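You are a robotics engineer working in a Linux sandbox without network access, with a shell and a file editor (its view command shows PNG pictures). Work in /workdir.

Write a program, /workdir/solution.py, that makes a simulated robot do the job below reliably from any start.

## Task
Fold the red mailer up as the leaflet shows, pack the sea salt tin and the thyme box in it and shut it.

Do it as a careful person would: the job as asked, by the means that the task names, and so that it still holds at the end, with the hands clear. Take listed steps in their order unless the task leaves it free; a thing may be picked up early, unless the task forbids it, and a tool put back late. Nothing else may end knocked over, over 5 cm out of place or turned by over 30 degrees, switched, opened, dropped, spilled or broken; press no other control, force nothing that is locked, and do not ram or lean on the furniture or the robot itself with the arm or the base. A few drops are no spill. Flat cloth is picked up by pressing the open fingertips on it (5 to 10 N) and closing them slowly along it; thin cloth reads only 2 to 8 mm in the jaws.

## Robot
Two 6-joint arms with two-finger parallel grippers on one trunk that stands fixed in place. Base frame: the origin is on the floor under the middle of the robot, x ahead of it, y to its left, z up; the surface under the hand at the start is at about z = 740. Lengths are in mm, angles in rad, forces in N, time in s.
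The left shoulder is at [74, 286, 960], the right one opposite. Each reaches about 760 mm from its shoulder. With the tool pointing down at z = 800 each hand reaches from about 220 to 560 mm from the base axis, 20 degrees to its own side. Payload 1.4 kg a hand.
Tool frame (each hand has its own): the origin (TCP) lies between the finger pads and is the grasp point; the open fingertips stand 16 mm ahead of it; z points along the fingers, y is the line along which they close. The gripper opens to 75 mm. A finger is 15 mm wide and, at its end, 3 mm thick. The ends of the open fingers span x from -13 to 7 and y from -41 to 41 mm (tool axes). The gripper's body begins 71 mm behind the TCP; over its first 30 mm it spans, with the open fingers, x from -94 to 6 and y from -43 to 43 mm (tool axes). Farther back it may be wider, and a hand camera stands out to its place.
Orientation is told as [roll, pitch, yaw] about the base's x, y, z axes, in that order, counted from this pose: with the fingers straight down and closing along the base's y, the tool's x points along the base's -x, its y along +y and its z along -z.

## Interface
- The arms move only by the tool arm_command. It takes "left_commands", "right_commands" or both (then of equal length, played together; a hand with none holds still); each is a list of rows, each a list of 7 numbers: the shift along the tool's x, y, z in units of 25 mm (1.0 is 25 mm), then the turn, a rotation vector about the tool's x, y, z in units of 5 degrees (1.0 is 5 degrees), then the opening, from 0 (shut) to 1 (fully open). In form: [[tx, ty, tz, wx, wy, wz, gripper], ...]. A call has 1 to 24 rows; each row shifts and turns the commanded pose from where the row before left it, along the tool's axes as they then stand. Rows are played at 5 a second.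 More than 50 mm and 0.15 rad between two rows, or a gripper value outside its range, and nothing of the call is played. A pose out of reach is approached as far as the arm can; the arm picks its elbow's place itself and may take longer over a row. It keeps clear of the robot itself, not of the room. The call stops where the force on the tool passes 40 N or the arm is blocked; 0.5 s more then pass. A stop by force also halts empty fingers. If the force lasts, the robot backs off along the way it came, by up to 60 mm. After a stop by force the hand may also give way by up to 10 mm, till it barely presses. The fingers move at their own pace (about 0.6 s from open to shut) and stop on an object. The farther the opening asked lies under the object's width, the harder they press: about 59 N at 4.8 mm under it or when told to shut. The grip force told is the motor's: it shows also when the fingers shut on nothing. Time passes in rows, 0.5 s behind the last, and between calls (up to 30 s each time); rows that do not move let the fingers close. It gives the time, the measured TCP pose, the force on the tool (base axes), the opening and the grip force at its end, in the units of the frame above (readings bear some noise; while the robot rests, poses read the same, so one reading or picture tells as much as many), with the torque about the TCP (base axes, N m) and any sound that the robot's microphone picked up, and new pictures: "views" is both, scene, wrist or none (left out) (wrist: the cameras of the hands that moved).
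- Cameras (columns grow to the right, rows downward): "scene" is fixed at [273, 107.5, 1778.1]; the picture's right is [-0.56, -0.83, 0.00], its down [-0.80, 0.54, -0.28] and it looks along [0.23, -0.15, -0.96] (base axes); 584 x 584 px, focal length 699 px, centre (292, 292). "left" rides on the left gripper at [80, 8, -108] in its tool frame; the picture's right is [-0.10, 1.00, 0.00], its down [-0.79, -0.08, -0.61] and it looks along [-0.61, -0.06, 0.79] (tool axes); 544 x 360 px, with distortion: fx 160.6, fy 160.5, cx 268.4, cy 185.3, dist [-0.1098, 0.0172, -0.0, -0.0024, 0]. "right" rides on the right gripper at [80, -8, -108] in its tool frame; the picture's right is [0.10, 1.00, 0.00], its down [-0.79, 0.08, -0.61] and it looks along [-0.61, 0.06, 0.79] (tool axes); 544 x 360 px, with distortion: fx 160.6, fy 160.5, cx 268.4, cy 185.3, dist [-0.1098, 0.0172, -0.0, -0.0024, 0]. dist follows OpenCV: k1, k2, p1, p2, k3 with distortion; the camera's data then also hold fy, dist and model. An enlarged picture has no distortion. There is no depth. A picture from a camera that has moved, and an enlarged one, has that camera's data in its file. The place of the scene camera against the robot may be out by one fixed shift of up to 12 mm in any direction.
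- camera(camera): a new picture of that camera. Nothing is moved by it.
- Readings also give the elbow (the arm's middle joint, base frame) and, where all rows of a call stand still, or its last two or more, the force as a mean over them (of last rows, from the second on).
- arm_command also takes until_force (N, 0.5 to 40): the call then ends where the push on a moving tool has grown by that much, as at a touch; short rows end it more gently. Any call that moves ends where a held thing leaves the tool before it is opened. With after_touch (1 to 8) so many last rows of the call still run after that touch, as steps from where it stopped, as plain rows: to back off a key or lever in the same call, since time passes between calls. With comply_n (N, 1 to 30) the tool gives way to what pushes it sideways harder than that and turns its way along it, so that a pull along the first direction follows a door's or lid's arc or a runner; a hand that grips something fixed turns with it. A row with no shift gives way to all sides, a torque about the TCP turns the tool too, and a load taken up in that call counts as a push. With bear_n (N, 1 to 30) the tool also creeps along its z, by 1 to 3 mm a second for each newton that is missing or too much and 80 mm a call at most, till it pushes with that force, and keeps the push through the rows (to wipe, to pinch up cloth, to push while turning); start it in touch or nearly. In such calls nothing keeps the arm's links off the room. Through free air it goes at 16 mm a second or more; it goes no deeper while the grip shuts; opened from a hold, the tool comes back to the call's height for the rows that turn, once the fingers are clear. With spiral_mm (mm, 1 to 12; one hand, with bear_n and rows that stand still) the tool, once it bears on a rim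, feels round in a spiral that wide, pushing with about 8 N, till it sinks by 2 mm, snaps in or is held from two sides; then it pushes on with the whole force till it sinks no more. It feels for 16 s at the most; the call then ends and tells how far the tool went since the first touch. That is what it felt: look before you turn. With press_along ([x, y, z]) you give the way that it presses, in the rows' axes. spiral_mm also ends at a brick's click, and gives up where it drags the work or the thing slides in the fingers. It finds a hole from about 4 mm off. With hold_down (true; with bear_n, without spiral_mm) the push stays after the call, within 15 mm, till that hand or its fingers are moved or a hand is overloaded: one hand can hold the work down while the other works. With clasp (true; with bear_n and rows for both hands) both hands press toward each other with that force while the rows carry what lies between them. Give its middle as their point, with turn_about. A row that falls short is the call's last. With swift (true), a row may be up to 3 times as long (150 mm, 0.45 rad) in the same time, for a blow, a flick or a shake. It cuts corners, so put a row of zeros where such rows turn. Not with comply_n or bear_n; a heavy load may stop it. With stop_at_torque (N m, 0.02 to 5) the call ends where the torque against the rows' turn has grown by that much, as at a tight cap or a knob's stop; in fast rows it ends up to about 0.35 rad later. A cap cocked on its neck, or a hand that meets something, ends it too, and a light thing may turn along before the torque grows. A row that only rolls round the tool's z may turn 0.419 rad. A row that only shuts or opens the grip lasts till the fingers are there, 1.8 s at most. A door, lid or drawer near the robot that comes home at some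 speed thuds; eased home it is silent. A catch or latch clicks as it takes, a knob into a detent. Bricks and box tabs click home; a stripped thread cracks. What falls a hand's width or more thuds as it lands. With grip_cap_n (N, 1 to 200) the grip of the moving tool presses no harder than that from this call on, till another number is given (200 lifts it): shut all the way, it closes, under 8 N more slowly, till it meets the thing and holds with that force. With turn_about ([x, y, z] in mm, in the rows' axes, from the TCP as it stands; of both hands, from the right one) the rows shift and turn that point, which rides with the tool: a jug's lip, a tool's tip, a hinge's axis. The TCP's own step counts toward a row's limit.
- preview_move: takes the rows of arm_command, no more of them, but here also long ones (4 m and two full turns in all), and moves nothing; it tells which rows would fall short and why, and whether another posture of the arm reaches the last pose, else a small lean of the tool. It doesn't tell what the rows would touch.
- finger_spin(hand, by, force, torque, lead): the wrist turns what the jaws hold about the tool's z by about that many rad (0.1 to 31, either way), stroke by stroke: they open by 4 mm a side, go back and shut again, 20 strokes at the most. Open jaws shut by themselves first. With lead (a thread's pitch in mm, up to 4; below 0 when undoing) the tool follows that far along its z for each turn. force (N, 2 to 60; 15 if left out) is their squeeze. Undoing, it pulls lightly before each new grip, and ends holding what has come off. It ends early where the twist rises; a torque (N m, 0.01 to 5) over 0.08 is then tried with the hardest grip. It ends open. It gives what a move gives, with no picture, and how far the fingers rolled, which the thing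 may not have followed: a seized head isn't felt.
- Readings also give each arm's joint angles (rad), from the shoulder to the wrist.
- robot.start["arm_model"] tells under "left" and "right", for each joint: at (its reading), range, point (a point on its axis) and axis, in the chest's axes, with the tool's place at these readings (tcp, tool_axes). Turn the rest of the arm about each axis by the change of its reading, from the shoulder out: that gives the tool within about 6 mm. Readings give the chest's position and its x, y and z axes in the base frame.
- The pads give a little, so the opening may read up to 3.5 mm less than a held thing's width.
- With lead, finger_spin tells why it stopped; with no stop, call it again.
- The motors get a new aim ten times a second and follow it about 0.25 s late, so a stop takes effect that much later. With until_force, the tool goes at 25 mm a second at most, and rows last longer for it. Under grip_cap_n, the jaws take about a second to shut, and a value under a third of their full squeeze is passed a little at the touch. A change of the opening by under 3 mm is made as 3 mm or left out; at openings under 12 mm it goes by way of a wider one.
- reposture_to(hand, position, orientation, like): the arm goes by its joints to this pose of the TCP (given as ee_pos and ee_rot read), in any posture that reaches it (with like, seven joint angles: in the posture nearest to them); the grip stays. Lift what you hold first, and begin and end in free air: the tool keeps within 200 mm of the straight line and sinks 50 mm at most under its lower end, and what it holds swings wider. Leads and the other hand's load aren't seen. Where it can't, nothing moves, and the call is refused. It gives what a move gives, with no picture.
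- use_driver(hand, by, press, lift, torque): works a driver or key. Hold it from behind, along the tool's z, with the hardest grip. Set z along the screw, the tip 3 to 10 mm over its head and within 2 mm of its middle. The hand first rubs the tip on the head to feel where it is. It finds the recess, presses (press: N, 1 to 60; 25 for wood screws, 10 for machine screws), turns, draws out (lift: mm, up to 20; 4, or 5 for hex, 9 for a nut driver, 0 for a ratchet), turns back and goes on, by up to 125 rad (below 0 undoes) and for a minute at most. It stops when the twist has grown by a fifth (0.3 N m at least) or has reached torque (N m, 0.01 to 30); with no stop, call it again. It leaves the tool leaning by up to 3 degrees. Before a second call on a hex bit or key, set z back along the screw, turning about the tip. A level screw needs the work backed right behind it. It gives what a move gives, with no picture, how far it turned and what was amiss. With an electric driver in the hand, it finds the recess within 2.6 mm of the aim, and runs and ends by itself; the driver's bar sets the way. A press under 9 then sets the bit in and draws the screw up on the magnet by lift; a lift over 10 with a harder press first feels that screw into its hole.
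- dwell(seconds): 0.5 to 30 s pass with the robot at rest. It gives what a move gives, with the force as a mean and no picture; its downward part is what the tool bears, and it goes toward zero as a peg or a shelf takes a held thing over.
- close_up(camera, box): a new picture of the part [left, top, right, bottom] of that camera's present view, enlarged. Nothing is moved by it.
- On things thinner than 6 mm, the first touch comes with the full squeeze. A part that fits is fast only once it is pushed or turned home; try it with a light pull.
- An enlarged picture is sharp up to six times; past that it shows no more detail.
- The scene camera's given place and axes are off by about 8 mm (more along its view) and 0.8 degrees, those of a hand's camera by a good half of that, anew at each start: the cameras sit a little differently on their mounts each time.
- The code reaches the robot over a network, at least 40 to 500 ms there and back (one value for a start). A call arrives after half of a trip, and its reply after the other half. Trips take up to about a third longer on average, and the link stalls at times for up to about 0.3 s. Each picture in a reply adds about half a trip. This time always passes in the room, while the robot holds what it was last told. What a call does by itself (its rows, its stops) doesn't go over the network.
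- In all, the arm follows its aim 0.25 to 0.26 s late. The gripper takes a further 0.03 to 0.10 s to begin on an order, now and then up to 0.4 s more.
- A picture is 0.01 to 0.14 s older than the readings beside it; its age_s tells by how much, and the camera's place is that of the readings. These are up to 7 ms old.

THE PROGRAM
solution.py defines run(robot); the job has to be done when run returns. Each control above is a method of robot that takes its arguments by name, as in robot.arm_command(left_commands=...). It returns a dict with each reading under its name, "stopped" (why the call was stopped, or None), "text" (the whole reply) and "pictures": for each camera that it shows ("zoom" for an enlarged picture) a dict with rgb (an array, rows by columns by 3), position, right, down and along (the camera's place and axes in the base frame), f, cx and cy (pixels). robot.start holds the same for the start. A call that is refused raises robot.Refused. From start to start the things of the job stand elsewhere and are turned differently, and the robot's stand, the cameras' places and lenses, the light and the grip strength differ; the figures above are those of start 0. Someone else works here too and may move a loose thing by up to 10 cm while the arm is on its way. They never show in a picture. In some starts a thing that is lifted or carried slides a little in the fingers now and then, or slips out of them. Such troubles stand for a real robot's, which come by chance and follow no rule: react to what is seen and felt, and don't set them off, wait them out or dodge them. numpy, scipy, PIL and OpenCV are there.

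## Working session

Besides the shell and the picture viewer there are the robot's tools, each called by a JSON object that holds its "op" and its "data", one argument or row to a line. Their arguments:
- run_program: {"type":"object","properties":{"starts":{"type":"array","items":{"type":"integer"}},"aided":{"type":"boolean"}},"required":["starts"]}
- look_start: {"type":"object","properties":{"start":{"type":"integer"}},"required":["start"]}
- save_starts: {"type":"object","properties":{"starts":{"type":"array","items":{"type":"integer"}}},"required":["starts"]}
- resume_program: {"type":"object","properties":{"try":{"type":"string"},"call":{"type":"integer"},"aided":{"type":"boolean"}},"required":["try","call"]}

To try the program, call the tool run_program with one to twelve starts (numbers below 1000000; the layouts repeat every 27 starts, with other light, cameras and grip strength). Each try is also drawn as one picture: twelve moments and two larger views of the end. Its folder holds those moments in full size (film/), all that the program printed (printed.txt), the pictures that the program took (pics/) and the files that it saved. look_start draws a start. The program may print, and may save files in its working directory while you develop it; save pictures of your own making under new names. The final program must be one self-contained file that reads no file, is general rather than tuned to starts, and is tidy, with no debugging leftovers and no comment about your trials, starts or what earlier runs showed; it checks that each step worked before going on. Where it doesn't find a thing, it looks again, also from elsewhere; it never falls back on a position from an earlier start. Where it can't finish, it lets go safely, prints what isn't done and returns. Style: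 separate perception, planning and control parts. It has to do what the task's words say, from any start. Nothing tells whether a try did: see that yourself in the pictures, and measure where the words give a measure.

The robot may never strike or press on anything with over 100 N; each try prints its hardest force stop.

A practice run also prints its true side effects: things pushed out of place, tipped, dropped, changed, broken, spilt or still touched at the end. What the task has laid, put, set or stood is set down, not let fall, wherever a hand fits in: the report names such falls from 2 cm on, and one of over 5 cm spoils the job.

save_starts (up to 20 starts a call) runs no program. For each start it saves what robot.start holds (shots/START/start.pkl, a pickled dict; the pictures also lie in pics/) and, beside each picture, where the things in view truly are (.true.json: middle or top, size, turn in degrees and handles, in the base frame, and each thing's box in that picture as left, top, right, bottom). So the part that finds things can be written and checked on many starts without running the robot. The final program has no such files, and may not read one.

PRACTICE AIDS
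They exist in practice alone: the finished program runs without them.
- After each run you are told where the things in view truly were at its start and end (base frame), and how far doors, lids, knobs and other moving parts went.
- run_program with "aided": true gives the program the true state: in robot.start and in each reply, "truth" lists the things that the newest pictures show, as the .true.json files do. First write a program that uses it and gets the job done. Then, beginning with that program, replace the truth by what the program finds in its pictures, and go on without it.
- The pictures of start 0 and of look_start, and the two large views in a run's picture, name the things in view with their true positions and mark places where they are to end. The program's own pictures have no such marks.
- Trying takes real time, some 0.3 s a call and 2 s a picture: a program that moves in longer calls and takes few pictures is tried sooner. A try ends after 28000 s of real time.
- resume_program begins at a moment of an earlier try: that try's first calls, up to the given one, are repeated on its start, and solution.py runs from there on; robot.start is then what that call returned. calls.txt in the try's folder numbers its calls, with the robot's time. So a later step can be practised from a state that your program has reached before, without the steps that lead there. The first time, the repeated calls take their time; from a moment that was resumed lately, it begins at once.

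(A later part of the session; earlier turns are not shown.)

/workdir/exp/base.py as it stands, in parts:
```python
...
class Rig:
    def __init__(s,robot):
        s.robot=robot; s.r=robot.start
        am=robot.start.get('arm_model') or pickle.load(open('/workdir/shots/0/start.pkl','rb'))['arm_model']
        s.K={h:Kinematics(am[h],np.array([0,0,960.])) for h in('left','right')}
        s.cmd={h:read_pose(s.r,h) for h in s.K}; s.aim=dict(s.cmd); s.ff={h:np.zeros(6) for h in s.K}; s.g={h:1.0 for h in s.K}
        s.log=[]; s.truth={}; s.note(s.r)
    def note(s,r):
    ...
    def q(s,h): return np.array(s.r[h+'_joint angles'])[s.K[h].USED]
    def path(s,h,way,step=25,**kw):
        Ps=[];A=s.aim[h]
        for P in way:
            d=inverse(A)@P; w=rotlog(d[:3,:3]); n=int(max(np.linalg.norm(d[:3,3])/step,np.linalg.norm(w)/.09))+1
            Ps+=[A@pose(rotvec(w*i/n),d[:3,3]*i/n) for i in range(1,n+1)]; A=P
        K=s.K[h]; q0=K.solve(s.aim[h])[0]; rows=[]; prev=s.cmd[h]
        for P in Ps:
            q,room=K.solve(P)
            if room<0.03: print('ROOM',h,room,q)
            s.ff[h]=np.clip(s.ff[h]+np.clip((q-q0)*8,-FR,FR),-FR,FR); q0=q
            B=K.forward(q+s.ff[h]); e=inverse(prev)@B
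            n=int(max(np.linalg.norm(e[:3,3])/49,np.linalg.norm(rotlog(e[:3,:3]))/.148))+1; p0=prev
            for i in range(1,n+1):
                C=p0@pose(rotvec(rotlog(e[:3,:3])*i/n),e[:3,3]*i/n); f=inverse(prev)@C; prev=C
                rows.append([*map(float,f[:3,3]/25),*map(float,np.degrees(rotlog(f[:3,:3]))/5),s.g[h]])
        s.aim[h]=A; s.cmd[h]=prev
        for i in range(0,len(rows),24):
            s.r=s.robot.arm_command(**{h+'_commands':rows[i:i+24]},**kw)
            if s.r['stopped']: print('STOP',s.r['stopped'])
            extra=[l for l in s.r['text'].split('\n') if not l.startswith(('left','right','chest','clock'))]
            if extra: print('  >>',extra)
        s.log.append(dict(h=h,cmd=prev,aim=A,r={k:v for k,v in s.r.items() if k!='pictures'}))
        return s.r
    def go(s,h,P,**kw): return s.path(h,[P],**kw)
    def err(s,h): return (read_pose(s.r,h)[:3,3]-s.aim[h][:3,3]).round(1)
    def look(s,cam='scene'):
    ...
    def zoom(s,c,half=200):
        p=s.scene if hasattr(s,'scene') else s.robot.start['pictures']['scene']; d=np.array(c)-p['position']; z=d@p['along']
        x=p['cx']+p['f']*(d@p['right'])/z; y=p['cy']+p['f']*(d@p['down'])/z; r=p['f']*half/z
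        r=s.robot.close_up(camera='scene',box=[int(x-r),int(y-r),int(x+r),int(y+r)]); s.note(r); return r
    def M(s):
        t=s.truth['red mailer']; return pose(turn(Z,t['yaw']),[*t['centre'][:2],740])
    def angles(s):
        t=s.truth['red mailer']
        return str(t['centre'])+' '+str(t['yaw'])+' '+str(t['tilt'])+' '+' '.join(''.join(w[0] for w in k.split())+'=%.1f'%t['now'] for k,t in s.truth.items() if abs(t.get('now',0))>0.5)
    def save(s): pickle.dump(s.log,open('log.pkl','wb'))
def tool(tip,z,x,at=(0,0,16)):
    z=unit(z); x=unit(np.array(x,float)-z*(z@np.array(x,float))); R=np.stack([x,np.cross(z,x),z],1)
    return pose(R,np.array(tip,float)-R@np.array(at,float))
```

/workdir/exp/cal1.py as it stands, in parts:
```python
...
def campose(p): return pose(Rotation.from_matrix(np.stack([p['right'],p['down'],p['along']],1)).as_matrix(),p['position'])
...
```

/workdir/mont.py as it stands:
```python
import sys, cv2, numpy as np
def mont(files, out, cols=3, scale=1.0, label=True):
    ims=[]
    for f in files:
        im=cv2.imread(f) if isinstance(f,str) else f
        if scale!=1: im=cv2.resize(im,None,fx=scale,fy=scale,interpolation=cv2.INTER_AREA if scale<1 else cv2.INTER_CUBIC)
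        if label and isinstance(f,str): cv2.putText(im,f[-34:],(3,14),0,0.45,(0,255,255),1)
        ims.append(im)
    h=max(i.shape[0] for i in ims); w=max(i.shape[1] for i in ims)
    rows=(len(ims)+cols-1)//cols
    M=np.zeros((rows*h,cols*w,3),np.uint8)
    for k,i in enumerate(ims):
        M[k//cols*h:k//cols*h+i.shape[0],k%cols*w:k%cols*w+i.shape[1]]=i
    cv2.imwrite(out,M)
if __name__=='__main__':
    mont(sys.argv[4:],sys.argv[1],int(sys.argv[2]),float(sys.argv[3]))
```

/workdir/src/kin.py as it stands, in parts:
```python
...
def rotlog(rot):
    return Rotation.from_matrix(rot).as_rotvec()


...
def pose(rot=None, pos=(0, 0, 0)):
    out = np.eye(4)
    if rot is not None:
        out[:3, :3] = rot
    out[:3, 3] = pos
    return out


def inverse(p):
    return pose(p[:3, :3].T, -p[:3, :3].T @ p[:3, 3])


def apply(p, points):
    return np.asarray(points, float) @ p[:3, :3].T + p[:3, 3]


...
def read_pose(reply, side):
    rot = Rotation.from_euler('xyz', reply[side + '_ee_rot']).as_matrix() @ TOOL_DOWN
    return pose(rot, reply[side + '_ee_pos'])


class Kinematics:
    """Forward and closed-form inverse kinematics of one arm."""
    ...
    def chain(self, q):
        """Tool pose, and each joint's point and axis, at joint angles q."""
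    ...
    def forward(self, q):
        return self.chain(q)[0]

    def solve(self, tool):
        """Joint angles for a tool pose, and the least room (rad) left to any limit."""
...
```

View /tmp/m.png

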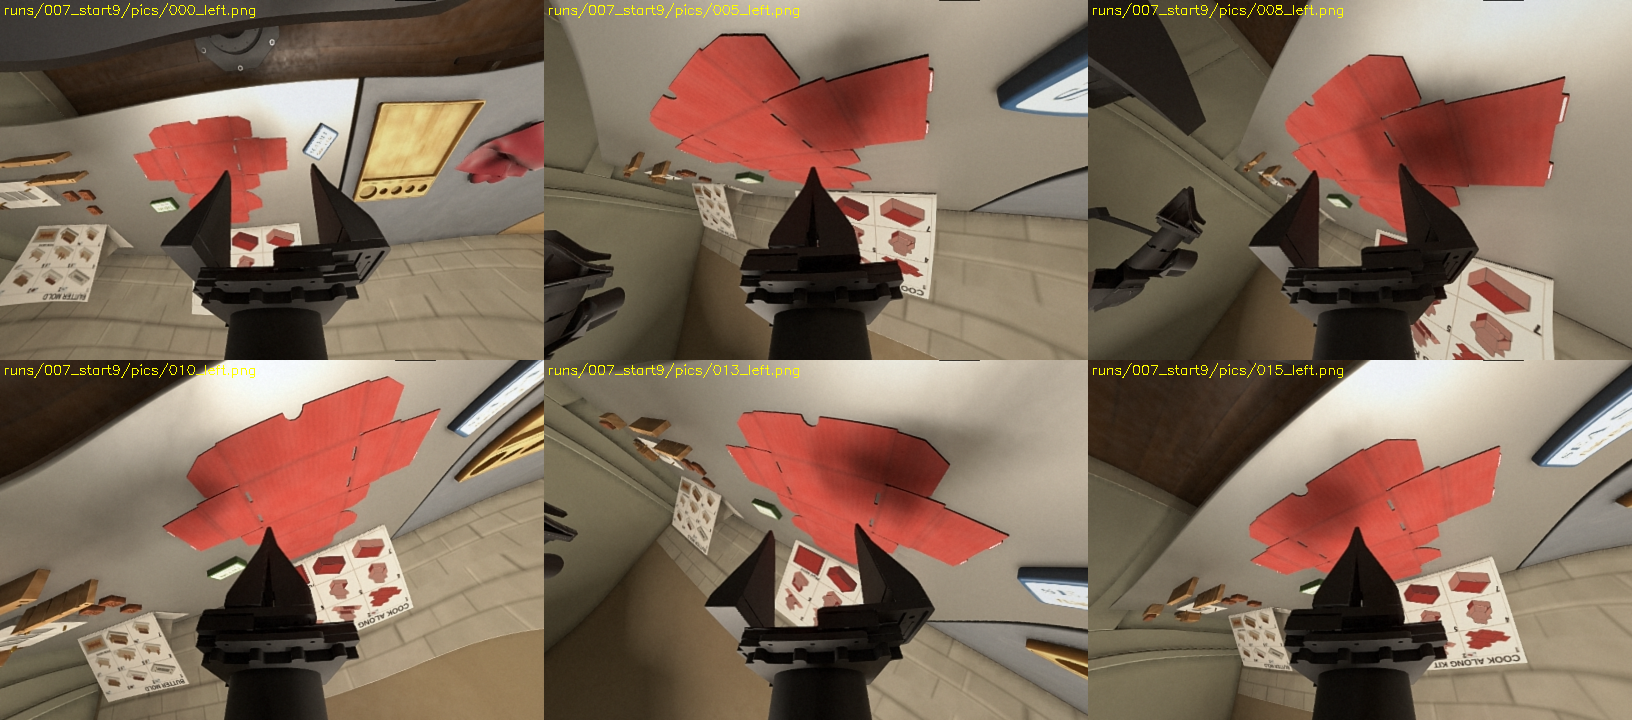

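```bash
cd /workdir; cat > exp/cal2.py <<'E'
from cal1 import *
from scipy.optimize import least_squares
np.set_printoptions(precision=2,suppress=True,linewidth=200)
s=pickle.load(open('/workdir/shots/0/start.pkl','rb'))
K={h:Kinematics(s['arm_model'][h],np.array([0,0,960.])) for h in('left','right')}
MO={}
for h in K:
    ms=[]
    for i in range(27):
        t=pickle.load(open(f'/workdir/shots/{i}/start.pkl','rb')); ms.append(inverse(read_pose(t,h))@campose(t['pictures'][h]))
    ms=np.array(ms); MO[h]=pose(Rotation.from_matrix(ms[:,:3,:3]).mean().as_matrix(),ms[:,:3,3].mean(0)); print(h,MO[h][:3].round(4).tolist(),ms[:,:3,3].std(0))
def grav(k,q):
    T,p,a=k.chain(q)
    ms=[(1,(p[1]+p[2])/2,1.4),(2,(p[2]+p[3])/2,1.0),(3,(p[3]+p[4])/2,.45),(4,p[5],.4),(5,apply(T,[-40,0,-90]),.7)]
    return np.array([sum(np.cross((c-p[j])/1000,[0,0,-9.81*m])@a[j] for l,c,m in ms if l>=j) for j in range(6)])
out=pickle.load(open('/workdir/exp/cal1.pkl','rb'))
for st in out:
  for h in K:
    D=[d for d in out[st] if d['h']==h and d['res']<.3 and d['sd']<1.5]; k=K[h]
    Q=[k.solve(d['C0']@inverse(MO[h]))[0] for d in D]; G=[grav(k,q) for q in Q]
    rows=[];ys=[]
    for d,q,g in zip(D,Q,G):
        T,p,a=k.chain(q); E=d['C']@inverse(MO[h]); y=np.r_[E[:3,3]-T[:3,3],rotlog(E[:3,:3]@T[:3,:3].T)*200]
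        J=np.vstack([np.cross(a,T[:3,3]-p).T,a.T*200])/1000
        C=T@MO[h]; R=C[:3,:3]
        Jm=np.block([[T[:3,:3],np.cross(R.T,T[:3,3]-C[:3,3]).T/1000],[np.zeros((3,3)),R*.2]])
        Jb=np.zeros((6,4)); Jb[:3,:3]=np.eye(3); Jb[:,3]=np.r_[np.cross(Z,T[:3,3]-[419,-27,0]),Z*200]/1000
        rows.append(dict(o=J,m=Jm,g=(J*g)[:,1:5],s=(J*np.tanh(g/.05))[:,3:],b=J*np.sign(d['ff']),base=Jb,sin=J*np.sin(q),cos=J*np.cos(q))); ys.append(y)
    y=np.concatenate(ys); print('==',st,h,len(D),'raw',np.sqrt((y.reshape(-1,6)**2).mean(0)))
    for keys in (['o','m'],['o','m','g'],['o','m','g','s','b'],['o','m','g','s','b','base']):
        A=np.vstack([np.hstack([r[kk] for kk in keys]) for r in rows]); x=np.linalg.solve(A.T@A+np.eye(A.shape[1])*1e-3,A.T@y)
        e=(y-A@x).reshape(-1,6); print(keys,e.std(0))
        if len(keys)==5:
            i=0
            for kk in keys: n=rows[0][kk].shape[1]; print('    ',kk,x[i:i+n].round(1),end=''); i+=n
            print()
E
cd exp; python3 cal2.py
```

```text
left [[-0.0975, -0.7869, -0.6093, 79.8892], [0.9952, -0.0768, -0.0601, 7.5867], [0.0005, -0.6123, 0.7907, -108.5832]] [0.54 0.65 0.21]
right [[0.0974, -0.787, -0.6092, 79.8399], [0.9952, 0.0773, 0.0592, -8.0314], [0.0005, -0.6121, 0.7908, -107.0796]] [0.6  0.6  0.18]
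== 9 left 26 raw [2.25 3.71 3.38 2.35 1.91 1.49]
['o', 'm'] [1.06 1.5  1.03 0.62 0.52 0.88]
['o', 'm', 'g'] [0.99 1.41 0.92 0.61 0.48 0.89]
['o', 'm', 'g', 's', 'b'] [0.56 0.51 0.84 0.46 0.5  0.51]
     o [ -8.3  -6.   -6.4 -15.  -11.5  -3.4]     m [ 0.7 -0.5 -0.2 -6.3 -8.  -1.8]     g [0.4 5.  1.4 2.4]     s [ 1.1 -0.4  1.4]     b [-3.6 -1.7 -1.1 -1.8 -1.8 -1.2]
['o', 'm', 'g', 's', 'b', 'base'] [0.42 0.47 0.81 0.43 0.36 0.51]
== 9 right 22 raw [4.55 6.65 4.24 8.28 2.16 1.6 ]
['o', 'm'] [1.76 2.46 1.13 0.62 0.67 0.72]
['o', 'm', 'g'] [1.47 2.36 0.87 0.8  0.43 0.73]
['o', 'm', 'g', 's', 'b'] [0.64 1.2  0.61 0.64 0.42 0.54]
     o [  1.6  17.  -27.1  28.   31.4  -2.2]     m [ 0.2  7.5 -6.3 -1.7 -2.  -5.5]     g [ 0.2  0.5  6.6 -7.1]     s [ 3.5  2.9 -3.5]     b [-5.7 -1.7  1.2  1.2  0.4 -1.1]
['o', 'm', 'g', 's', 'b', 'base'] [0.28 0.41 0.41 0.43 0.4  0.29]
== 36 left 26 raw [6.73 5.53 9.52 2.   1.08 1.31]
['o', 'm'] [1.   1.58 1.07 0.63 0.53 0.85]
['o', 'm', 'g'] [0.98 1.49 1.   0.65 0.42 0.86]
['o', 'm', 'g', 's', 'b'] [0.54 0.58 0.91 0.52 0.43 0.57]
     o [-10.5  -3.1  -9.2 -15.  -11.7  -2.9]     m [-6.7 -4.6  8.9 -7.  -1.3  3.4]     g [0.3 4.8 2.  0.2]     s [ 0.4 -0.4  0.1]     b [-3.7 -1.8 -1.3 -2.  -1.8 -1.2]
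['o', 'm', 'g', 's', 'b', 'base'] [0.46 0.55 0.9  0.49 0.36 0.57]
== 36 right 22 raw [6.15 8.44 6.15 8.66 2.71 2.42]
['o', 'm'] [1.81 2.7  1.34 0.68 0.71 0.78]
['o', 'm', 'g'] [1.47 2.6  1.02 0.93 0.5  0.79]
['o', 'm', 'g', 's', 'b'] [0.64 1.42 0.75 0.78 0.48 0.61]
     o [  0.3  21.6 -32.4  29.4  32.3   0.3]     m [ 6.9 -1.1  1.   5.8 -1.6 -0.8]     g [-0.   0.6  5.8 -7.2]     s [ 3.8  3.1 -4.1]     b [-6.  -1.6  1.5  1.5  0.4 -1.1]
['o', 'm', 'g', 's', 'b', 'base'] [0.25 0.52 0.53 0.43 0.43 0.37]
== 63 left 26 raw [5.29 5.62 3.76 1.83 1.33 1.39]
['o', 'm'] [1.01 1.48 0.99 0.7  0.6  0.95]
['o', 'm', 'g'] [0.98 1.41 0.92 0.66 0.43 0.95]
['o', 'm', 'g', 's', 'b'] [0.5  0.46 0.86 0.48 0.45 0.51]
     o [ -9.9  -3.3  -8.8 -14.8 -12.8  -5.3]     m [ 2.9 -7.3 -2.9 -8.2  3.4 10.5]     g [0.3 4.8 3.6 0.6]     s [ 1.1  0.  -0.2]     b [-3.6 -1.2 -0.  -1.7 -2.4 -2.2]
['o', 'm', 'g', 's', 'b', 'base'] [0.38 0.44 0.86 0.46 0.31 0.51]
== 63 right 22 raw [3.12 4.32 4.72 8.22 3.41 4.02]
['o', 'm'] [1.92 2.62 1.37 0.64 0.95 0.77]
['o', 'm', 'g'] [1.48 2.51 0.95 0.89 0.52 0.78]
['o', 'm', 'g', 's', 'b'] [0.71 1.32 0.68 0.68 0.47 0.62]
     o [  0.7  22.7 -31.3  27.5  31.9   5.9]     m [-0.2  2.6  0.5  5.1 -4.6  3.5]     g [ -0.1   0.5   7.1 -10.2]     s [ 4.3  3.9 -2.3]     b [-5.8 -1.8  1.3  0.4  0.  -1.9]
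['o', 'm', 'g', 's', 'b', 'base'] [0.36 0.48 0.49 0.37 0.48 0.39]
```

```bash
cd /workdir/exp; cat > cal3.py <<'E'
import io,contextlib
with contextlib.redirect_stdout(io.StringIO()):
    from cal2 import *
np.set_printoptions(precision=1)
cal={}
for h in K:
    k=K[h]
    for st in (9,36):
        D=[d for d in out[st] if d['h']==h]
        q=np.array([np.array(d['move'][h+'_joint angles'])[k.USED] for d in D]); qc=np.array([k.solve(d['cmd'])[0] for d in D]); ff=np.array([d['ff'] for d in D]); G=np.array([grav(k,x) for x in q])
        ql=np.array([k.solve(d['C0']@inverse(MO[h]))[0] for d in D])
        FR=np.array([.008,.022,.016,.022,.011,.018])
        for j in range(6):
            ok=abs(ff[:,j])>=FR[j]*.99; sg=np.sign(ff[ok,j]); y=(qc-q)[ok,j]*1000
            A=np.stack([sg,sg*abs(G[ok,j]),np.ones(ok.sum()),G[ok,j]],1); x=np.linalg.solve(A.T@A+np.eye(4)*.05,A.T@y)
            print(h,st,j,x,'res %.1f'%(y-A@x).std(),'pos %.1f neg %.1f'%(y[sg>0].mean(),y[sg<0].mean()),'G %.1f %.1f'%(G[:,j].min(),G[:,j].max()),'creep %.1f'%((ql-q)[ok,j]*sg*1000).mean())
    rows=[];ys=[]
    for si,st in enumerate(out):
      for d in out[st]:
        if not(d['h']==h and d['res']<.3 and d['sd']<1.5): continue
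        q=k.solve(d['C0']@inverse(MO[h]))[0]; g=grav(k,q)
        T,p,a=k.chain(q); E=d['C']@inverse(MO[h]); y=np.r_[E[:3,3]-T[:3,3],rotlog(E[:3,:3]@T[:3,:3].T)*200]
        J=np.vstack([np.cross(a,T[:3,3]-p).T,a.T*200])/1000; C=T@MO[h]; R=C[:3,:3]
        Jm=np.zeros((6,18)); Jm[:,6*si:6*si+6]=np.block([[T[:3,:3],np.cross(R.T,T[:3,3]-C[:3,3]).T/1000],[np.zeros((3,3)),R*.2]])
        rows.append(np.hstack([J,J*g,J*np.sign(d['ff']),np.eye(6)[:,:3],Jm])); ys.append(y)
    A=np.vstack(rows);y=np.concatenate(ys); sd=np.r_[[25]*6,[3]*6,[3]*6,[3]*3,[6,6,6,6,6,6]*3]
    x=np.linalg.solve(A.T@A/.25+np.diag(1/sd**2),A.T@y/.25); print(h,x,(y-A@x).reshape(-1,6).std(0)); cal[h]=x[:21].round(2).tolist()
open('cal9.py','w').write('CAL=%r\n'%cal)
E
python3 cal3.py
```

```text
left 9 0 [5.7 0.  5.7 0. ] res 3.1 pos 11.4 neg nan G 0.0 0.0 creep -0.1
left 9 1 [ 5.1  3.1 -4.8  0.8] res 3.2 pos 52.7 neg -29.7 G 5.5 13.7 creep -1.8
left 9 2 [-45.2  13.6  43.   -9.7] res 10.3 pos 16.4 neg -36.5 G 4.2 5.7 creep 1.2
left 9 3 [ 7.8 13.4  7.8 -2. ] res 10.8 pos 19.7 neg nan G -0.0 1.2 creep 8.8
left 9 4 [ 14.1  17.4   3.8 -13.7] res 2.6 pos 18.5 neg -16.3 G -0.3 0.4 creep 0.2
left 9 5 [12.2 -0.2  6.3  2.1] res 2.0 pos 18.5 neg -5.9 G -0.0 0.0 creep 2.3
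left 36 0 [5.1 0.  5.1 0. ] res 3.3 pos 10.2 neg nan G 0.0 0.0 creep 2.4
left 36 1 [10.5  1.6  2.7 -0.7] res 3.5 pos 24.6 neg -27.3 G 5.4 13.8 creep 0.7
left 36 2 [ 21.8  -0.7 -12.7   1.7] res 6.0 pos 13.8 neg -22.5 G 4.2 5.7 creep 0.6
left 36 3 [13.5 11.4  3.3 -6.2] res 5.1 pos 18.7 neg -25.0 G -0.0 1.2 creep 5.3
left 36 4 [ 14.8  12.4   2.1 -13.7] res 2.4 pos 16.9 neg -17.3 G -0.3 0.4 creep 0.7
left 36 5 [9.5 0.6 9.5 1.5] res 2.8 pos 19.0 neg nan G -0.0 0.0 creep 3.0
left [ -7.3 -11.7  -3.7  -8.3 -11.7  -5.5   0.    0.9   2.5   5.5  -1.1  -0.5  -3.8  -1.6  -0.7  -1.8  -2.   -1.5  -0.1   1.5  -2.2   0.9  -1.3  -0.2  -4.7  -6.   -4.3  -7.   -5.    8.8  -7.    2.4  -0.3
   2.7  -7.6  -3.   -7.3   4.7   8.1] [0.6 0.6 0.9 0.5 0.4 0.6]
right 9 0 [ 2.9  0.  -2.9  0. ] res 2.2 pos nan neg -5.9 G 0.0 0.0 creep 2.6
right 9 1 [-1.3  2.9 -0.3  0.2] res 3.8 pos 27.3 neg -11.4 G 4.4 11.8 creep 1.1
right 9 2 [ 24.1  -2.5 -24.1   2.5] res 7.9 pos nan neg -23.6 G 2.9 5.6 creep 2.3
right 9 3 [10.9  2.4 10.9 -6.9] res 4.5 pos 20.8 neg nan G -0.1 1.1 creep 3.6
right 9 4 [ 13.9  10.2   1.5 -15.6] res 2.1 pos 16.5 neg -17.4 G -0.2 0.4 creep 1.4
right 9 5 [ 6.4  2.5 -6.4 -4.3] res 2.9 pos nan neg -12.9 G -0.0 0.0 creep 4.2
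right 36 0 [4.2 0.  4.2 0. ] res 2.3 pos 8.4 neg nan G 0.0 0.0 creep -1.2
right 36 1 [1.1 1.1 1.1 1.1] res 2.1 pos 23.7 neg nan G 4.4 11.7 creep -1.8
right 36 2 [-1.5  2.7  1.5 -2.7] res 2.6 pos nan neg -24.2 G 2.8 5.5 creep -4.1
right 36 3 [ 9.6 10.2  9.6 -6.7] res 2.6 pos 20.8 neg nan G -0.1 1.1 creep 2.7
right 36 4 [ 13.7  10.7   1.8 -15.1] res 3.1 pos 17.6 neg -18.7 G -0.2 0.4 creep 1.9
right 36 5 [ 7.8  2.   7.8 -4.6] res 3.3 pos 15.7 neg nan G -0.0 0.0 creep 2.8
right [  7.4 -18.1   4.9  21.5  34.2   8.1   0.    1.1   1.7   6.2   4.   -0.5  -3.8  -2.7  -1.   -0.6  -0.9  -1.2   8.6   2.9  -2.5  -0.3   6.8  -7.9  -2.9   1.2  -9.7   6.1  -1.8  -0.4   4.4  -1.2  -2.5
  -0.9   2.6  -0.5   4.   -7.1   6.1] [0.6 0.5 0.5 0.5 0.5 0.4]/workdir/exp/cal3.py:16: RuntimeWarning: Mean of empty slice.
  print(h,st,j,x,'res %.1f'%(y-A@x).std(),'pos %.1f neg %.1f'%(y[sg>0].mean(),y[sg<0].mean()),'G %.1f %.1f'%(G[:,j].min(),G[:,j].max()),'creep %.1f'%((ql-q)[ok,j]*sg*1000).mean())
numpy/_core/_methods.py:144: RuntimeWarning: invalid value encountered in scalar divide
  ret = ret.dtype.type(ret / rcount)
```

```bash
cd /workdir
python3 - <<'E'
s=open('exp/base.py').read()
s=s.replace("FR=np.array([.008,.022,.016,.022,.011,.018])","""FR=np.array([.009,.024,.020,.021,.017,.016])
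KP=np.array([80,80,80,10,10,10.])
def grav(k,q):
    T,p,a=k.chain(q)
    ms=[(1,(p[1]+p[2])/2,1.4),(2,(p[2]+p[3])/2,1.0),(3,(p[3]+p[4])/2,.45),(4,p[5],.4),(5,apply(T,[-40,0,-90]),.7)]
    return np.array([sum(np.cross((c-p[j])/1000,[0,0,-9.81*m])@a[j] for l,c,m in ms if l>=j) for j in range(6)])""")
s=s.replace("def path(s,h,way,step=25,**kw):","""def motor(s,h,P):
        c=np.array(CAL[h]); P=pose(None,-c[18:21])@P; q,room=s.K[h].solve(P)
        return q-(c[:6]+c[6:12]*grav(s.K[h],q))/1000,room
    def true(s,h):
        c=np.array(CAL[h]); q=s.K[h].solve(read_pose(s.r,h))[0]
        return pose(None,c[18:21])@s.K[h].forward(q+(c[:6]+c[6:12]*grav(s.K[h],q)+c[12:18]*s.ff[h]/FR)/1000)
    def path(s,h,way,step=25,force=(0,0,0),**kw):""")
s=s.replace("q0=K.solve(s.aim[h])[0]; rows","q0=s.motor(h,s.aim[h])[0]; f0=s.force[h]; s.force[h]=np.array(force,float); rows")
s=s.replace("for P in Ps:\n            q,room=K.solve(P)","for ii,P in enumerate(Ps):\n            q,room=s.motor(h,P); F=f0+(s.force[h]-f0)*(ii+1)/len(Ps); T,pp,aa=K.chain(q); dF=np.cross(aa,(apply(T,[0,0,16])-pp)/1000)@F/KP")
s=s.replace("s.ff[h]=np.clip(s.ff[h]+np.clip((q-q0)*8,-FR,FR),-FR,FR)","s.ff[h]=np.clip(s.ff[h]+(q-q0)*20,-FR,FR)")
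s=s.replace("B=K.forward(q+s.ff[h])","B=K.forward(q+dF+s.ff[h]*(1-np.array(CAL[h][12:18])/1000/FR))")
s=s.replace("s.log=[];","s.force={h:np.zeros(3) for h in s.K}; s.log=[];")
s=s.replace("return (read_pose(s.r,h)[:3,3]-s.aim[h][:3,3]).round(1)","return (apply(s.true(h),[0,0,16])-apply(s.aim[h],[0,0,16])).round(1)")
open('exp/base.py','w').write(s)
E
cat > exp/e4.py <<'E'
def run(robot):
    g=Rig(robot); M=g.M(); print(g.angles()); D=lambda *v:M[:3,:3]@np.array(v,float)
    g.g['left']=0; g.g['right']=0
    L=lambda u,v,w: M@tool([u,v,w],[.45,.1,-1],[0,-1,0])
    g.path('left',[L(20,0,80)]); g.path('left',[L(20,0,3)],step=10); g.go('left',L(20,0,3),force=(0,0,-18)); print('hold',g.err('left'),g.r['left_wrist_force'])
    R=lambda u,v,w,a=25: M@tool([u,v,w],[-np.sin(np.radians(a)),0,-np.cos(np.radians(a))],[0,-1,0])
    def rep(t): g.zoom(apply(M,[130,0,0]),150); print(t,apply(inverse(M)@g.true('right'),[0,0,16]).round(1),g.err('right'),g.angles())
    g.path('right',[R(221,0,60)]); g.path('right',[R(221,0,-1)],step=6); rep('down')
    g.go('right',R(215,0,-1),force=D(-2,0,0),step=2); rep('push')
    g.go('right',R(215,0,1),force=D(-5,0,0),step=1); rep('push')
    for w in (4,8,14):
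        g.go('right',R(215,0,w),force=D(-5,0,0),step=1); rep(w)
    for a in (12,25,45,70,90):
        p=[88+95*np.cos(np.radians(a)),0,95*np.sin(np.radians(a))]
        g.go('right',R(*p,a=45),step=6); rep(a)
    g.go('right',R(230,0,120),step=15); rep('released')
    robot.dwell(seconds=10); rep('released')
    g.save()
E
cat src/kin.py exp/cal9.py exp/base.py exp/e4.py > solution.py
```

```text
(no output)
```

{"op": "run_program", "data": {
  "starts": [9],
  "aided": true
}}

```text
start 9: the program ran to its end; ended at 46 s after 30 calls; force stops 0; side effects: kit box is still touched; picture: runs/008_start9/film.png
truly, at the start (base frame, mm): red mailer middle [419.0, -27.0, 741.0], turned -90.0 degrees; sea salt tin middle [388.0, 271.0, 749.0], turned 149.0 degrees; red mailer inside top [423.0, -27.0, 743.0], turned -90.0 degrees; thyme box middle [570.0, -241.0, 749.0], turned -82.0 degrees; grooved side middle [339.0, -555.0, 764.0], turned 90.0 degrees; red mailer left front ear middle [337.0, 81.0, 741.0], turned to -0.0 degrees (shut 90.0, open 0.0); grooved side middle [410.0, -555.0, 764.0], turned -90.0 degrees; red mailer left inner wall middle [419.0, 159.0, 741.0], turned to 0.0 degrees (shut 90.0, open 0.0); red mailer left wall top middle [419.0, 126.0, 741.0], turned to 0.0 degrees (shut 90.0, open 0.0); red mailer left outer wall middle [419.0, 92.0, 741.0], turned to -0.0 degrees (shut 90.0, open 0.0); red mailer front wall middle [336.0, -27.0, 741.0], turned to 0.0 degrees (shut 90.0, open 0.0); red mailer left back ear middle [501.0, 81.0, 741.0], turned to 0.0 degrees (shut 90.0, open 0.0); carved tile middle [499.0, -540.0, 748.0], turned -96.0 degrees; carved tile middle [499.0, -620.0, 748.0], turned -86.0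 degrees; red mailer back wall middle [502.0, -27.0, 741.0], turned to -0.0 degrees (shut 90.0, open 0.0); red mailer right inner wall middle [419.0, -213.0, 741.0], turned to 0.0 degrees (shut 90.0, open 0.0)
truly, at the end (base frame, mm): red mailer middle [419.0, -27.0, 741.0], turned -90.0 degrees; sea salt tin middle [388.0, 271.0, 749.0], turned 149.0 degrees; red mailer inside top [423.0, -27.0, 743.0], turned -90.0 degrees; thyme box middle [570.0, -241.0, 749.0], turned -82.0 degrees; red mailer front wall middle [336.0, -27.0, 741.0], turned to 0.0 degrees (shut 90.0, open 0.0); red mailer back wall middle [502.0, -27.0, 741.0], turned to 0.0 degrees (shut 90.0, open 0.0); red mailer right outer wall middle [419.0, -146.0, 742.0], turned to 0.0 degrees (shut 90.0, open 0.0); red mailer right front ear middle [337.0, -135.0, 741.0], turned to 0.0 degrees (shut 90.0, open 0.0); red mailer right back ear middle [501.0, -135.0, 742.0], turned to 0.0 degrees (shut 90.0, open 0.0); red mailer left outer wall middle [419.0, 92.0, 741.0], turned to 0.0 degrees (shut 90.0, open 0.0); red mailer right wall top middle [419.0, -180.0, 742.0], turned to -0.0 degrees (shut 90.0, open 0.0); red mailer left front ear middle [337.0, 81.0, 742.0], turned to 0.0 degrees (shut 90.0, open 0.0); red mailer right inner wall middle [419.0, -213.0, 742.0], turned to -0.0 degrees (shut 90.0, open 0.0); red mailer left back ear middle [501.0, 81.0, 741.0], turned to 0.0 degrees (shut 90.0, open 0.0); red mailer left wall top middle [419.0, 126.0, 741.0], turned to -0.0 degrees (shut 90.0, open 0.0); red mailer lid middle [584.0, -27.0, 741.0], turned to -0.0 degrees (shut 90.0, open 0.0)
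truly, parts that move: red mailer left front ear turns from 90 (shut) to 0 (open) degrees: -0 at the start, -0 to -0 on the way, 0 at the end; red mailer left inner wall turns from 90 (shut) to 0 (open) degrees: 0 at the start, 0 to 0 on the way, 0 at the end; red mailer left wall top turns from 90 (shut) to 0 (open) degrees: 0 at the start, 0 to 0 on the way, -0 at the end; red mailer left outer wall turns from 90 (shut) to 0 (open) degrees: -0 at the start, -0 to -0 on the way, 0 at the end; red mailer front wall turns from 90 (shut) to 0 (open) degrees: 0 at the start, 0 to 0 on the way, 0 at the end; red mailer left back ear turns from 90 (shut) to 0 (open) degrees: 0 at the start, 0 to 0 on the way, 0 at the end; red mailer back wall turns from 90 (shut) to 0 (open) degrees: -0 at the start, -0 to -0 on the way, 0 at the end; red mailer right inner wall turns from 90 (shut) to 0 (open) degrees: 0 at the start, 0 to 0 on the way, -0 at the end
[419.0, -27.0, 741.0] -90.0 0 
hold [-4.2  2.7 -5.6] [1.7, 1.0, 21.1]
down [219.7  -2.9  -0.9] [-2.9  1.3  0.1] [419.0, -27.0, 741.0] -90.0 0 
push [215.1  -2.6  -1.2] [-2.6 -0.1 -0.2] [419.0, -27.0, 741.0] -90.0 0 
push [214.   -5.2  -0.4] [-5.2  1.  -1.4] [419.0, -27.0, 741.0] -90.0 0 
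4 [190.6  -6.2   7.9] [-6.2 24.4  3.9] [419.0, -27.0, 741.0] -90.0 0 
8 [190.3  -6.1  12.6] [-6.1 24.7  4.6] [419.0, -27.0, 741.0] -90.0 0 
14 [190.5  -5.9  18.8] [-5.9 24.5  4.8] [419.0, -27.0, 741.0] -90.0 0 
12 [184.8  -1.7  19.1] [-1.7 -3.9 -0.6] [419.0, -27.0, 741.0] -90.0 0 
25 [173.4  -8.7  35.1] [-8.7  0.7 -5.1] [419.0, -27.0, 741.0] -90.0 0 
45 [156.6  -5.3  64.2] [-5.3 -1.4 -3. ] [419.0, -27.0, 741.0] -90.0 0 
70 [120.6  -1.6  84.5] [-1.6 -0.1 -4.8] [419.0, -27.0, 741.0] -90.0 0 
90 [89.5 -1.7 90.5] [-1.7 -1.5 -4.5] [419.0, -27.0, 741.0] -90.0 0 
released [230.9  -1.1 118.7] [-1.1 -0.9 -1.3] [419.0, -27.0, 741.0] -90.0 0 
released [230.9  -1.1 118.7] [-1.1 -0.9 -1.3] [419.0, -27.0, 741.0] -90.0 0
```

```bash
cd /workdir; python3 mont.py /tmp/m.png 2 1 $(ls runs/008_start9/pics/*zoom.png | head -4)
```

```text
(no output)
```

View /tmp/m.png

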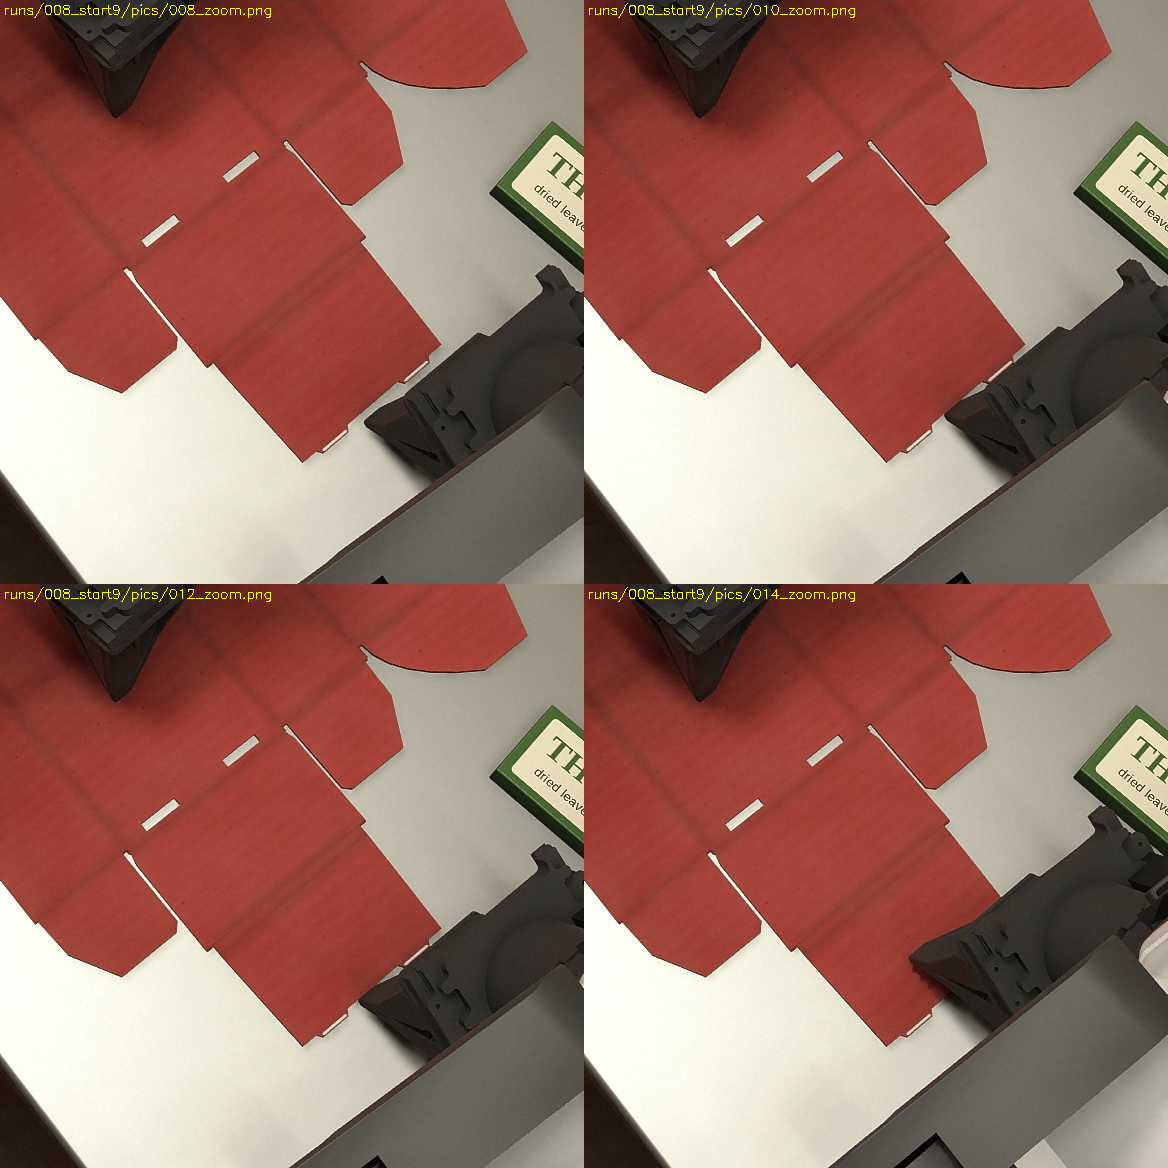

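```bash
cd /workdir; cat > exp/e5.py <<'E'
def run(robot):
    g=Rig(robot); M=g.M(); D=lambda *v:M[:3,:3]@np.array(v,float)
    g.g['left']=0; g.g['right']=0
    L=lambda u,v,w: M@tool([u,v,w],[.45,.1,-1],[0,-1,0])
    g.path('left',[L(0,0,80)]); g.path('left',[L(0,0,3)],step=10); g.go('left',L(0,0,3),force=(0,0,-20))
    for name,a,x,op,at in [('flat',0,[0,-1,0],0,(0,1.5,16)),('flat',45,[0,-1,0],0,(0,0,16)),('flat',62,[0,-1,0],0,(0,0,16)),
                        ('one',8,[0,-1,0],.4,(0,-16,16)),('one',30,[0,-1,0],.3,(0,-12,16)),('one',45,[0,-1,0],.2,(0,-8.5,16)),('one',58,[0,-1,0],.2,(0,-8.5,16)),
                        ('edge',0,[-1,0,0],0,(6,0,16)),('edge',20,[-1,0,0],0,(0,0,16)),('edge',-15,[-1,0,0],0,(6,0,16))]:
        g.g['right']=op
        R=lambda u,v,w: M@tool([u,v,w],[-np.sin(np.radians(a)),0,-np.cos(np.radians(a))],x,at)
        def rep(t,pic=True):
            if pic: g.zoom(apply(M,[180,0,0]),80)
            print('  ',t,apply(inverse(M)@g.true('right'),at).round(1),g.angles()[28:] if pic else '',end='')
        print('\n',name,a,end='')
        g.path('right',[R(221,0,40)]); g.path('right',[R(220,0,-1.5)],step=6); rep('down',0)
        g.go('right',R(214,0,-1.5),force=D(-2,0,0),step=2); g.path('right',[R(214,0,-1.5)]*3,force=D(-6,0,-1)); rep('push')
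        g.path('right',[R(214,0,2)],force=D(-6,0,0),step=.6); rep(2)
        g.go('right',R(214,0,10),force=D(-4,0,0),step=1); rep(10)
        g.go('right',R(240,0,25),step=10)
    g.save()
E
cat src/kin.py exp/cal9.py exp/base.py exp/e5.py > solution.py
```

```text
(no output)
```

{"op": "run_program", "data": {
  "starts": [9],
  "aided": true
}}

```text
start 9: the program ran to its end; ended at 143 s after 103 calls; force stops 0; side effects: kit box is still touched; picture: runs/009_start9/film.png
truly, at the start (base frame, mm): red mailer middle [419.0, -27.0, 741.0], turned -90.0 degrees; sea salt tin middle [388.0, 271.0, 749.0], turned 149.0 degrees; red mailer inside top [423.0, -27.0, 743.0], turned -90.0 degrees; thyme box middle [570.0, -241.0, 749.0], turned -82.0 degrees; grooved side middle [339.0, -555.0, 764.0], turned 90.0 degrees; red mailer left front ear middle [337.0, 81.0, 741.0], turned to -0.0 degrees (shut 90.0, open 0.0); grooved side middle [410.0, -555.0, 764.0], turned -90.0 degrees; red mailer left inner wall middle [419.0, 159.0, 741.0], turned to 0.0 degrees (shut 90.0, open 0.0); red mailer left wall top middle [419.0, 126.0, 741.0], turned to 0.0 degrees (shut 90.0, open 0.0); red mailer left outer wall middle [419.0, 92.0, 741.0], turned to -0.0 degrees (shut 90.0, open 0.0); red mailer front wall middle [336.0, -27.0, 741.0], turned to 0.0 degrees (shut 90.0, open 0.0); red mailer left back ear middle [501.0, 81.0, 741.0], turned to 0.0 degrees (shut 90.0, open 0.0); carved tile middle [499.0, -540.0, 748.0], turned -96.0 degrees; carved tile middle [499.0, -620.0, 748.0], turned -86.0 degrees; red mailer back wall middle [502.0, -27.0, 741.0], turned to -0.0 degrees (shut 90.0, open 0.0); red mailer right inner wall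 middle [419.0, -213.0, 741.0], turned to 0.0 degrees (shut 90.0, open 0.0)
truly, at the end (base frame, mm): red mailer middle [419.0, -27.0, 741.0], turned -90.0 degrees; sea salt tin middle [388.0, 271.0, 749.0], turned 149.0 degrees; red mailer inside top [423.0, -27.0, 743.0], turned -90.0 degrees; thyme box middle [570.0, -241.0, 749.0], turned -82.0 degrees; red mailer right inner wall middle [419.0, -213.0, 743.0], turned to 1.0 degrees (shut 90.0, open 0.0); red mailer front wall middle [336.0, -27.0, 742.0], turned to 0.0 degrees (shut 90.0, open 0.0); red mailer back wall middle [502.0, -27.0, 742.0], turned to 0.0 degrees (shut 90.0, open 0.0); red mailer right wall top middle [419.0, -179.0, 742.0], turned to 0.9 degrees (shut 90.0, open 0.0); red mailer left outer wall middle [419.0, 92.0, 742.0], turned to 0.0 degrees (shut 90.0, open 0.0); red mailer right outer wall middle [419.0, -146.0, 742.0], turned to 0.2 degrees (shut 90.0, open 0.0); red mailer left front ear middle [337.0, 81.0, 742.0], turned to 0.0 degrees (shut 90.0, open 0.0); red mailer left back ear middle [501.0, 81.0, 742.0], turned to 0.0 degrees (shut 90.0, open 0.0); red mailer right front ear middle [337.0, -135.0, 742.0], turned to 0.0 degrees (shut 90.0, open 0.0); red mailer right back ear middle [501.0, -135.0, 742.0], turned to 0.0 degrees (shut 90.0, open 0.0); red mailer left wall top middle [419.0, 126.0, 742.0], turned to -0.0 degrees (shut 90.0, open 0.0); red mailer lid middle [584.0, -27.0, 742.0], turned to -0.0 degrees (shut 90.0, open 0.0)
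truly, parts that move: red mailer left front ear turns from 90 (shut) to 0 (open) degrees: -0 at the start, -0 to -0 on the way, 0 at the end; red mailer left inner wall turns from 90 (shut) to 0 (open) degrees: 0 at the start, 0 to 0 on the way, -0 at the end; red mailer left wall top turns from 90 (shut) to 0 (open) degrees: 0 at the start, 0 to 0 on the way, -0 at the end; red mailer left outer wall turns from 90 (shut) to 0 (open) degrees: -0 at the start, -0 to -0 on the way, 0 at the end; red mailer front wall turns from 90 (shut) to 0 (open) degrees: 0 at the start, 0 to 0 on the way, 0 at the end; red mailer left back ear turns from 90 (shut) to 0 (open) degrees: 0 at the start, 0 to 0 on the way, 0 at the end; red mailer back wall turns from 90 (shut) to 0 (open) degrees: -0 at the start, -0 to -0 on the way, 0 at the end; red mailer right inner wall turns from 90 (shut) to 0 (open) degrees: 0 at the start, 0 to 3.9 on the way, 1 at the end

 flat 0   down [216.2  -3.   -1.3]    push [212.8  -3.6  -0.6] 0    2 [212.7  -3.8   1.2] 0 riw=1.2 rwt=1.1   10 [213.1  -4.1   9.9] 0 riw=2.9 rwt=3.1 row=2.5
 flat 45   down [218.   -6.4  -0.3]    push [213.4  -5.2  -0.8] 0 riw=1.1 rwt=1.0 row=0.7   2 [213.4  -6.   -0.1] 0 riw=1.1 rwt=1.0 row=0.7   10 [213.4  -5.9   7.4] 0 riw=2.3 rwt=2.6 row=2.7
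 flat 62   down [219.    1.3   0.1]    push [213.4  -1.4  -0.5] 0 riw=1.0 rwt=0.8   2 [213.2  -1.7   0.2] 0 riw=1.0 rwt=0.8   10 [213.3  -3.5   8. ] 0 riw=3.5 rwt=3.6 row=0.6
 one 8   down [220.9  -1.1  -1.3]    push [212.5   0.5  -1.2] 0 riw=0.9 rwt=0.8   2 [212.6  -0.2   0.3] 0 riw=0.9 rwt=0.8 row=0.8   10 [212.8   0.2   9.5] 0 riw=2.0 rwt=2.4 row=3.9
 one 30   down [217.7  -2.1  -1. ]    push [212.5  -2.8  -0.8] 0 riw=0.9 rwt=0.9   2 [212.4  -4.5   1.6] 0 riw=0.9 rwt=0.9 row=0.9   10 [212.9  -4.2   9.2] 0 riw=2.1 rwt=2.4 row=3.1
 one 45   down [218.   -4.3  -0.3]    push [202.4  -4.3   0.8] 0 riw=1.9 rwt=2.3 row=4.2   2 [195.3 -10.2   6.1] 0 riw=3.4 rwt=3.8 row=7.2   10 [194.4 -11.9  10.9] 0 riw=3.9 rwt=4.4 row=9.0
 one 58   down [218.8   2.8   0. ]    push [212.8  -0.2  -0.5] 0 riw=0.8 rwt=0.7   2 [212.8  -0.5   0.3] 0 riw=0.8 rwt=0.7   10 [212.9  -1.8   6.1] 0 riw=1.9 rwt=2.0 row=1.5
 edge 0   down [219.3  -3.7  -1.6]    push [216.2  -4.2  -1.3] 0 riw=1.2 rwt=1.1   2 [212.7  -5.6   0.2] 0 riw=1.0 rwt=1.0 row=0.8   10 [212.9  -5.3   9.1] 0 riw=2.1 rwt=2.5 row=3.6
 edge 20   down [217.8  -2.4   0.7]    push [211.9  -2.9   1.1] 0    2 [186.8 -11.7  10.9] 0    10 [187.7  -4.4  20.1] 0 
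 edge -15   down [218.6  -3.9  -1.2]    push [213.2  -3.2  -0.7] 0    2 [213.   -3.8   0.6] 0 riw=0.9 rwt=0.8   10 [213.1  -3.8   8.3] 0 riw=2.8 rwt=2.9 row=1.5
```

```bash
cd /workdir
cat >> exp/base.py <<'E'
def scoop(g,h,M,edge,out,ori,at=(0,0,16),top=12):
    "edge: point on cut edge (mailer frame), out: outward dir, ori(p)->tool pose in mailer frame"
    e=np.array([*edge,0.]); o=np.array([*out,0.]); F=lambda a,b=0:M[:3,:3]@(-a*o-b*Z); R=lambda d,w:M@ori(e+o*d+Z*w)
    g.path(h,[R(8,40)]); g.path(h,[R(7,-1.5)],step=6)
    g.go(h,R(0,-1.5),force=F(2),step=2); g.path(h,[R(0,-1.5)]*3,force=F(6,1))
    g.path(h,[R(0,2)],force=F(6),step=.6); g.go(h,R(0,top),force=F(4),step=1.5)
E
cat > exp/e6.py <<'E'
def run(robot):
    g=Rig(robot); M=g.M(); D=lambda *v:M[:3,:3]@np.array(v,float)
    g.g['left']=0; g.g['right']=0
    L=lambda u,v,w: M@tool([u,v,w],[.45,.1,-1],[0,-1,0])
    g.path('left',[L(-60,0,80)]); g.path('left',[L(-60,0,3)],step=10); g.go('left',L(-60,0,3),force=(0,0,-20))
    O=lambda p,a=30: tool(p,[-np.sin(np.radians(a)),0,-np.cos(np.radians(a))],[0,-1,0])
    def rep(t): g.zoom(apply(M,[130,0,30]),130); print(t,apply(inverse(M)@g.true('right'),[0,0,16]).round(1),g.angles())
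    scoop(g,'right',M,(214,0),(1,0),O); rep('scoop')
    arc=lambda a,r:[88+r*np.cos(np.radians(a)),0,r*np.sin(np.radians(a))]
    g.path('right',[M@O(arc(12,126),40)],step=3,force=D(-4,0,0)); rep(12)
    g.path('right',[M@O(arc(25,120),55)],step=3,force=D(-2,0,0)); rep(25)
    g.path('right',[M@O(arc(45,108),60)],step=4); rep(45)
    for a,b in ((45,20),(70,25),(90,40),(120,60),(140,70)):
        g.path('right',[M@O(arc(x,108),60) for x in np.linspace(b,a,6)],step=10); rep(('to',a))
        g.path('right',[M@O(arc(x,108),60) for x in np.linspace(a,b,6)],step=10); rep(('back',b))
    robot.dwell(seconds=10); rep('10s')
    robot.dwell(seconds=30); rep('40s')
    g.save()
E
cat src/kin.py exp/cal9.py exp/base.py exp/e6.py > solution.py
```

```text
(no output)
```

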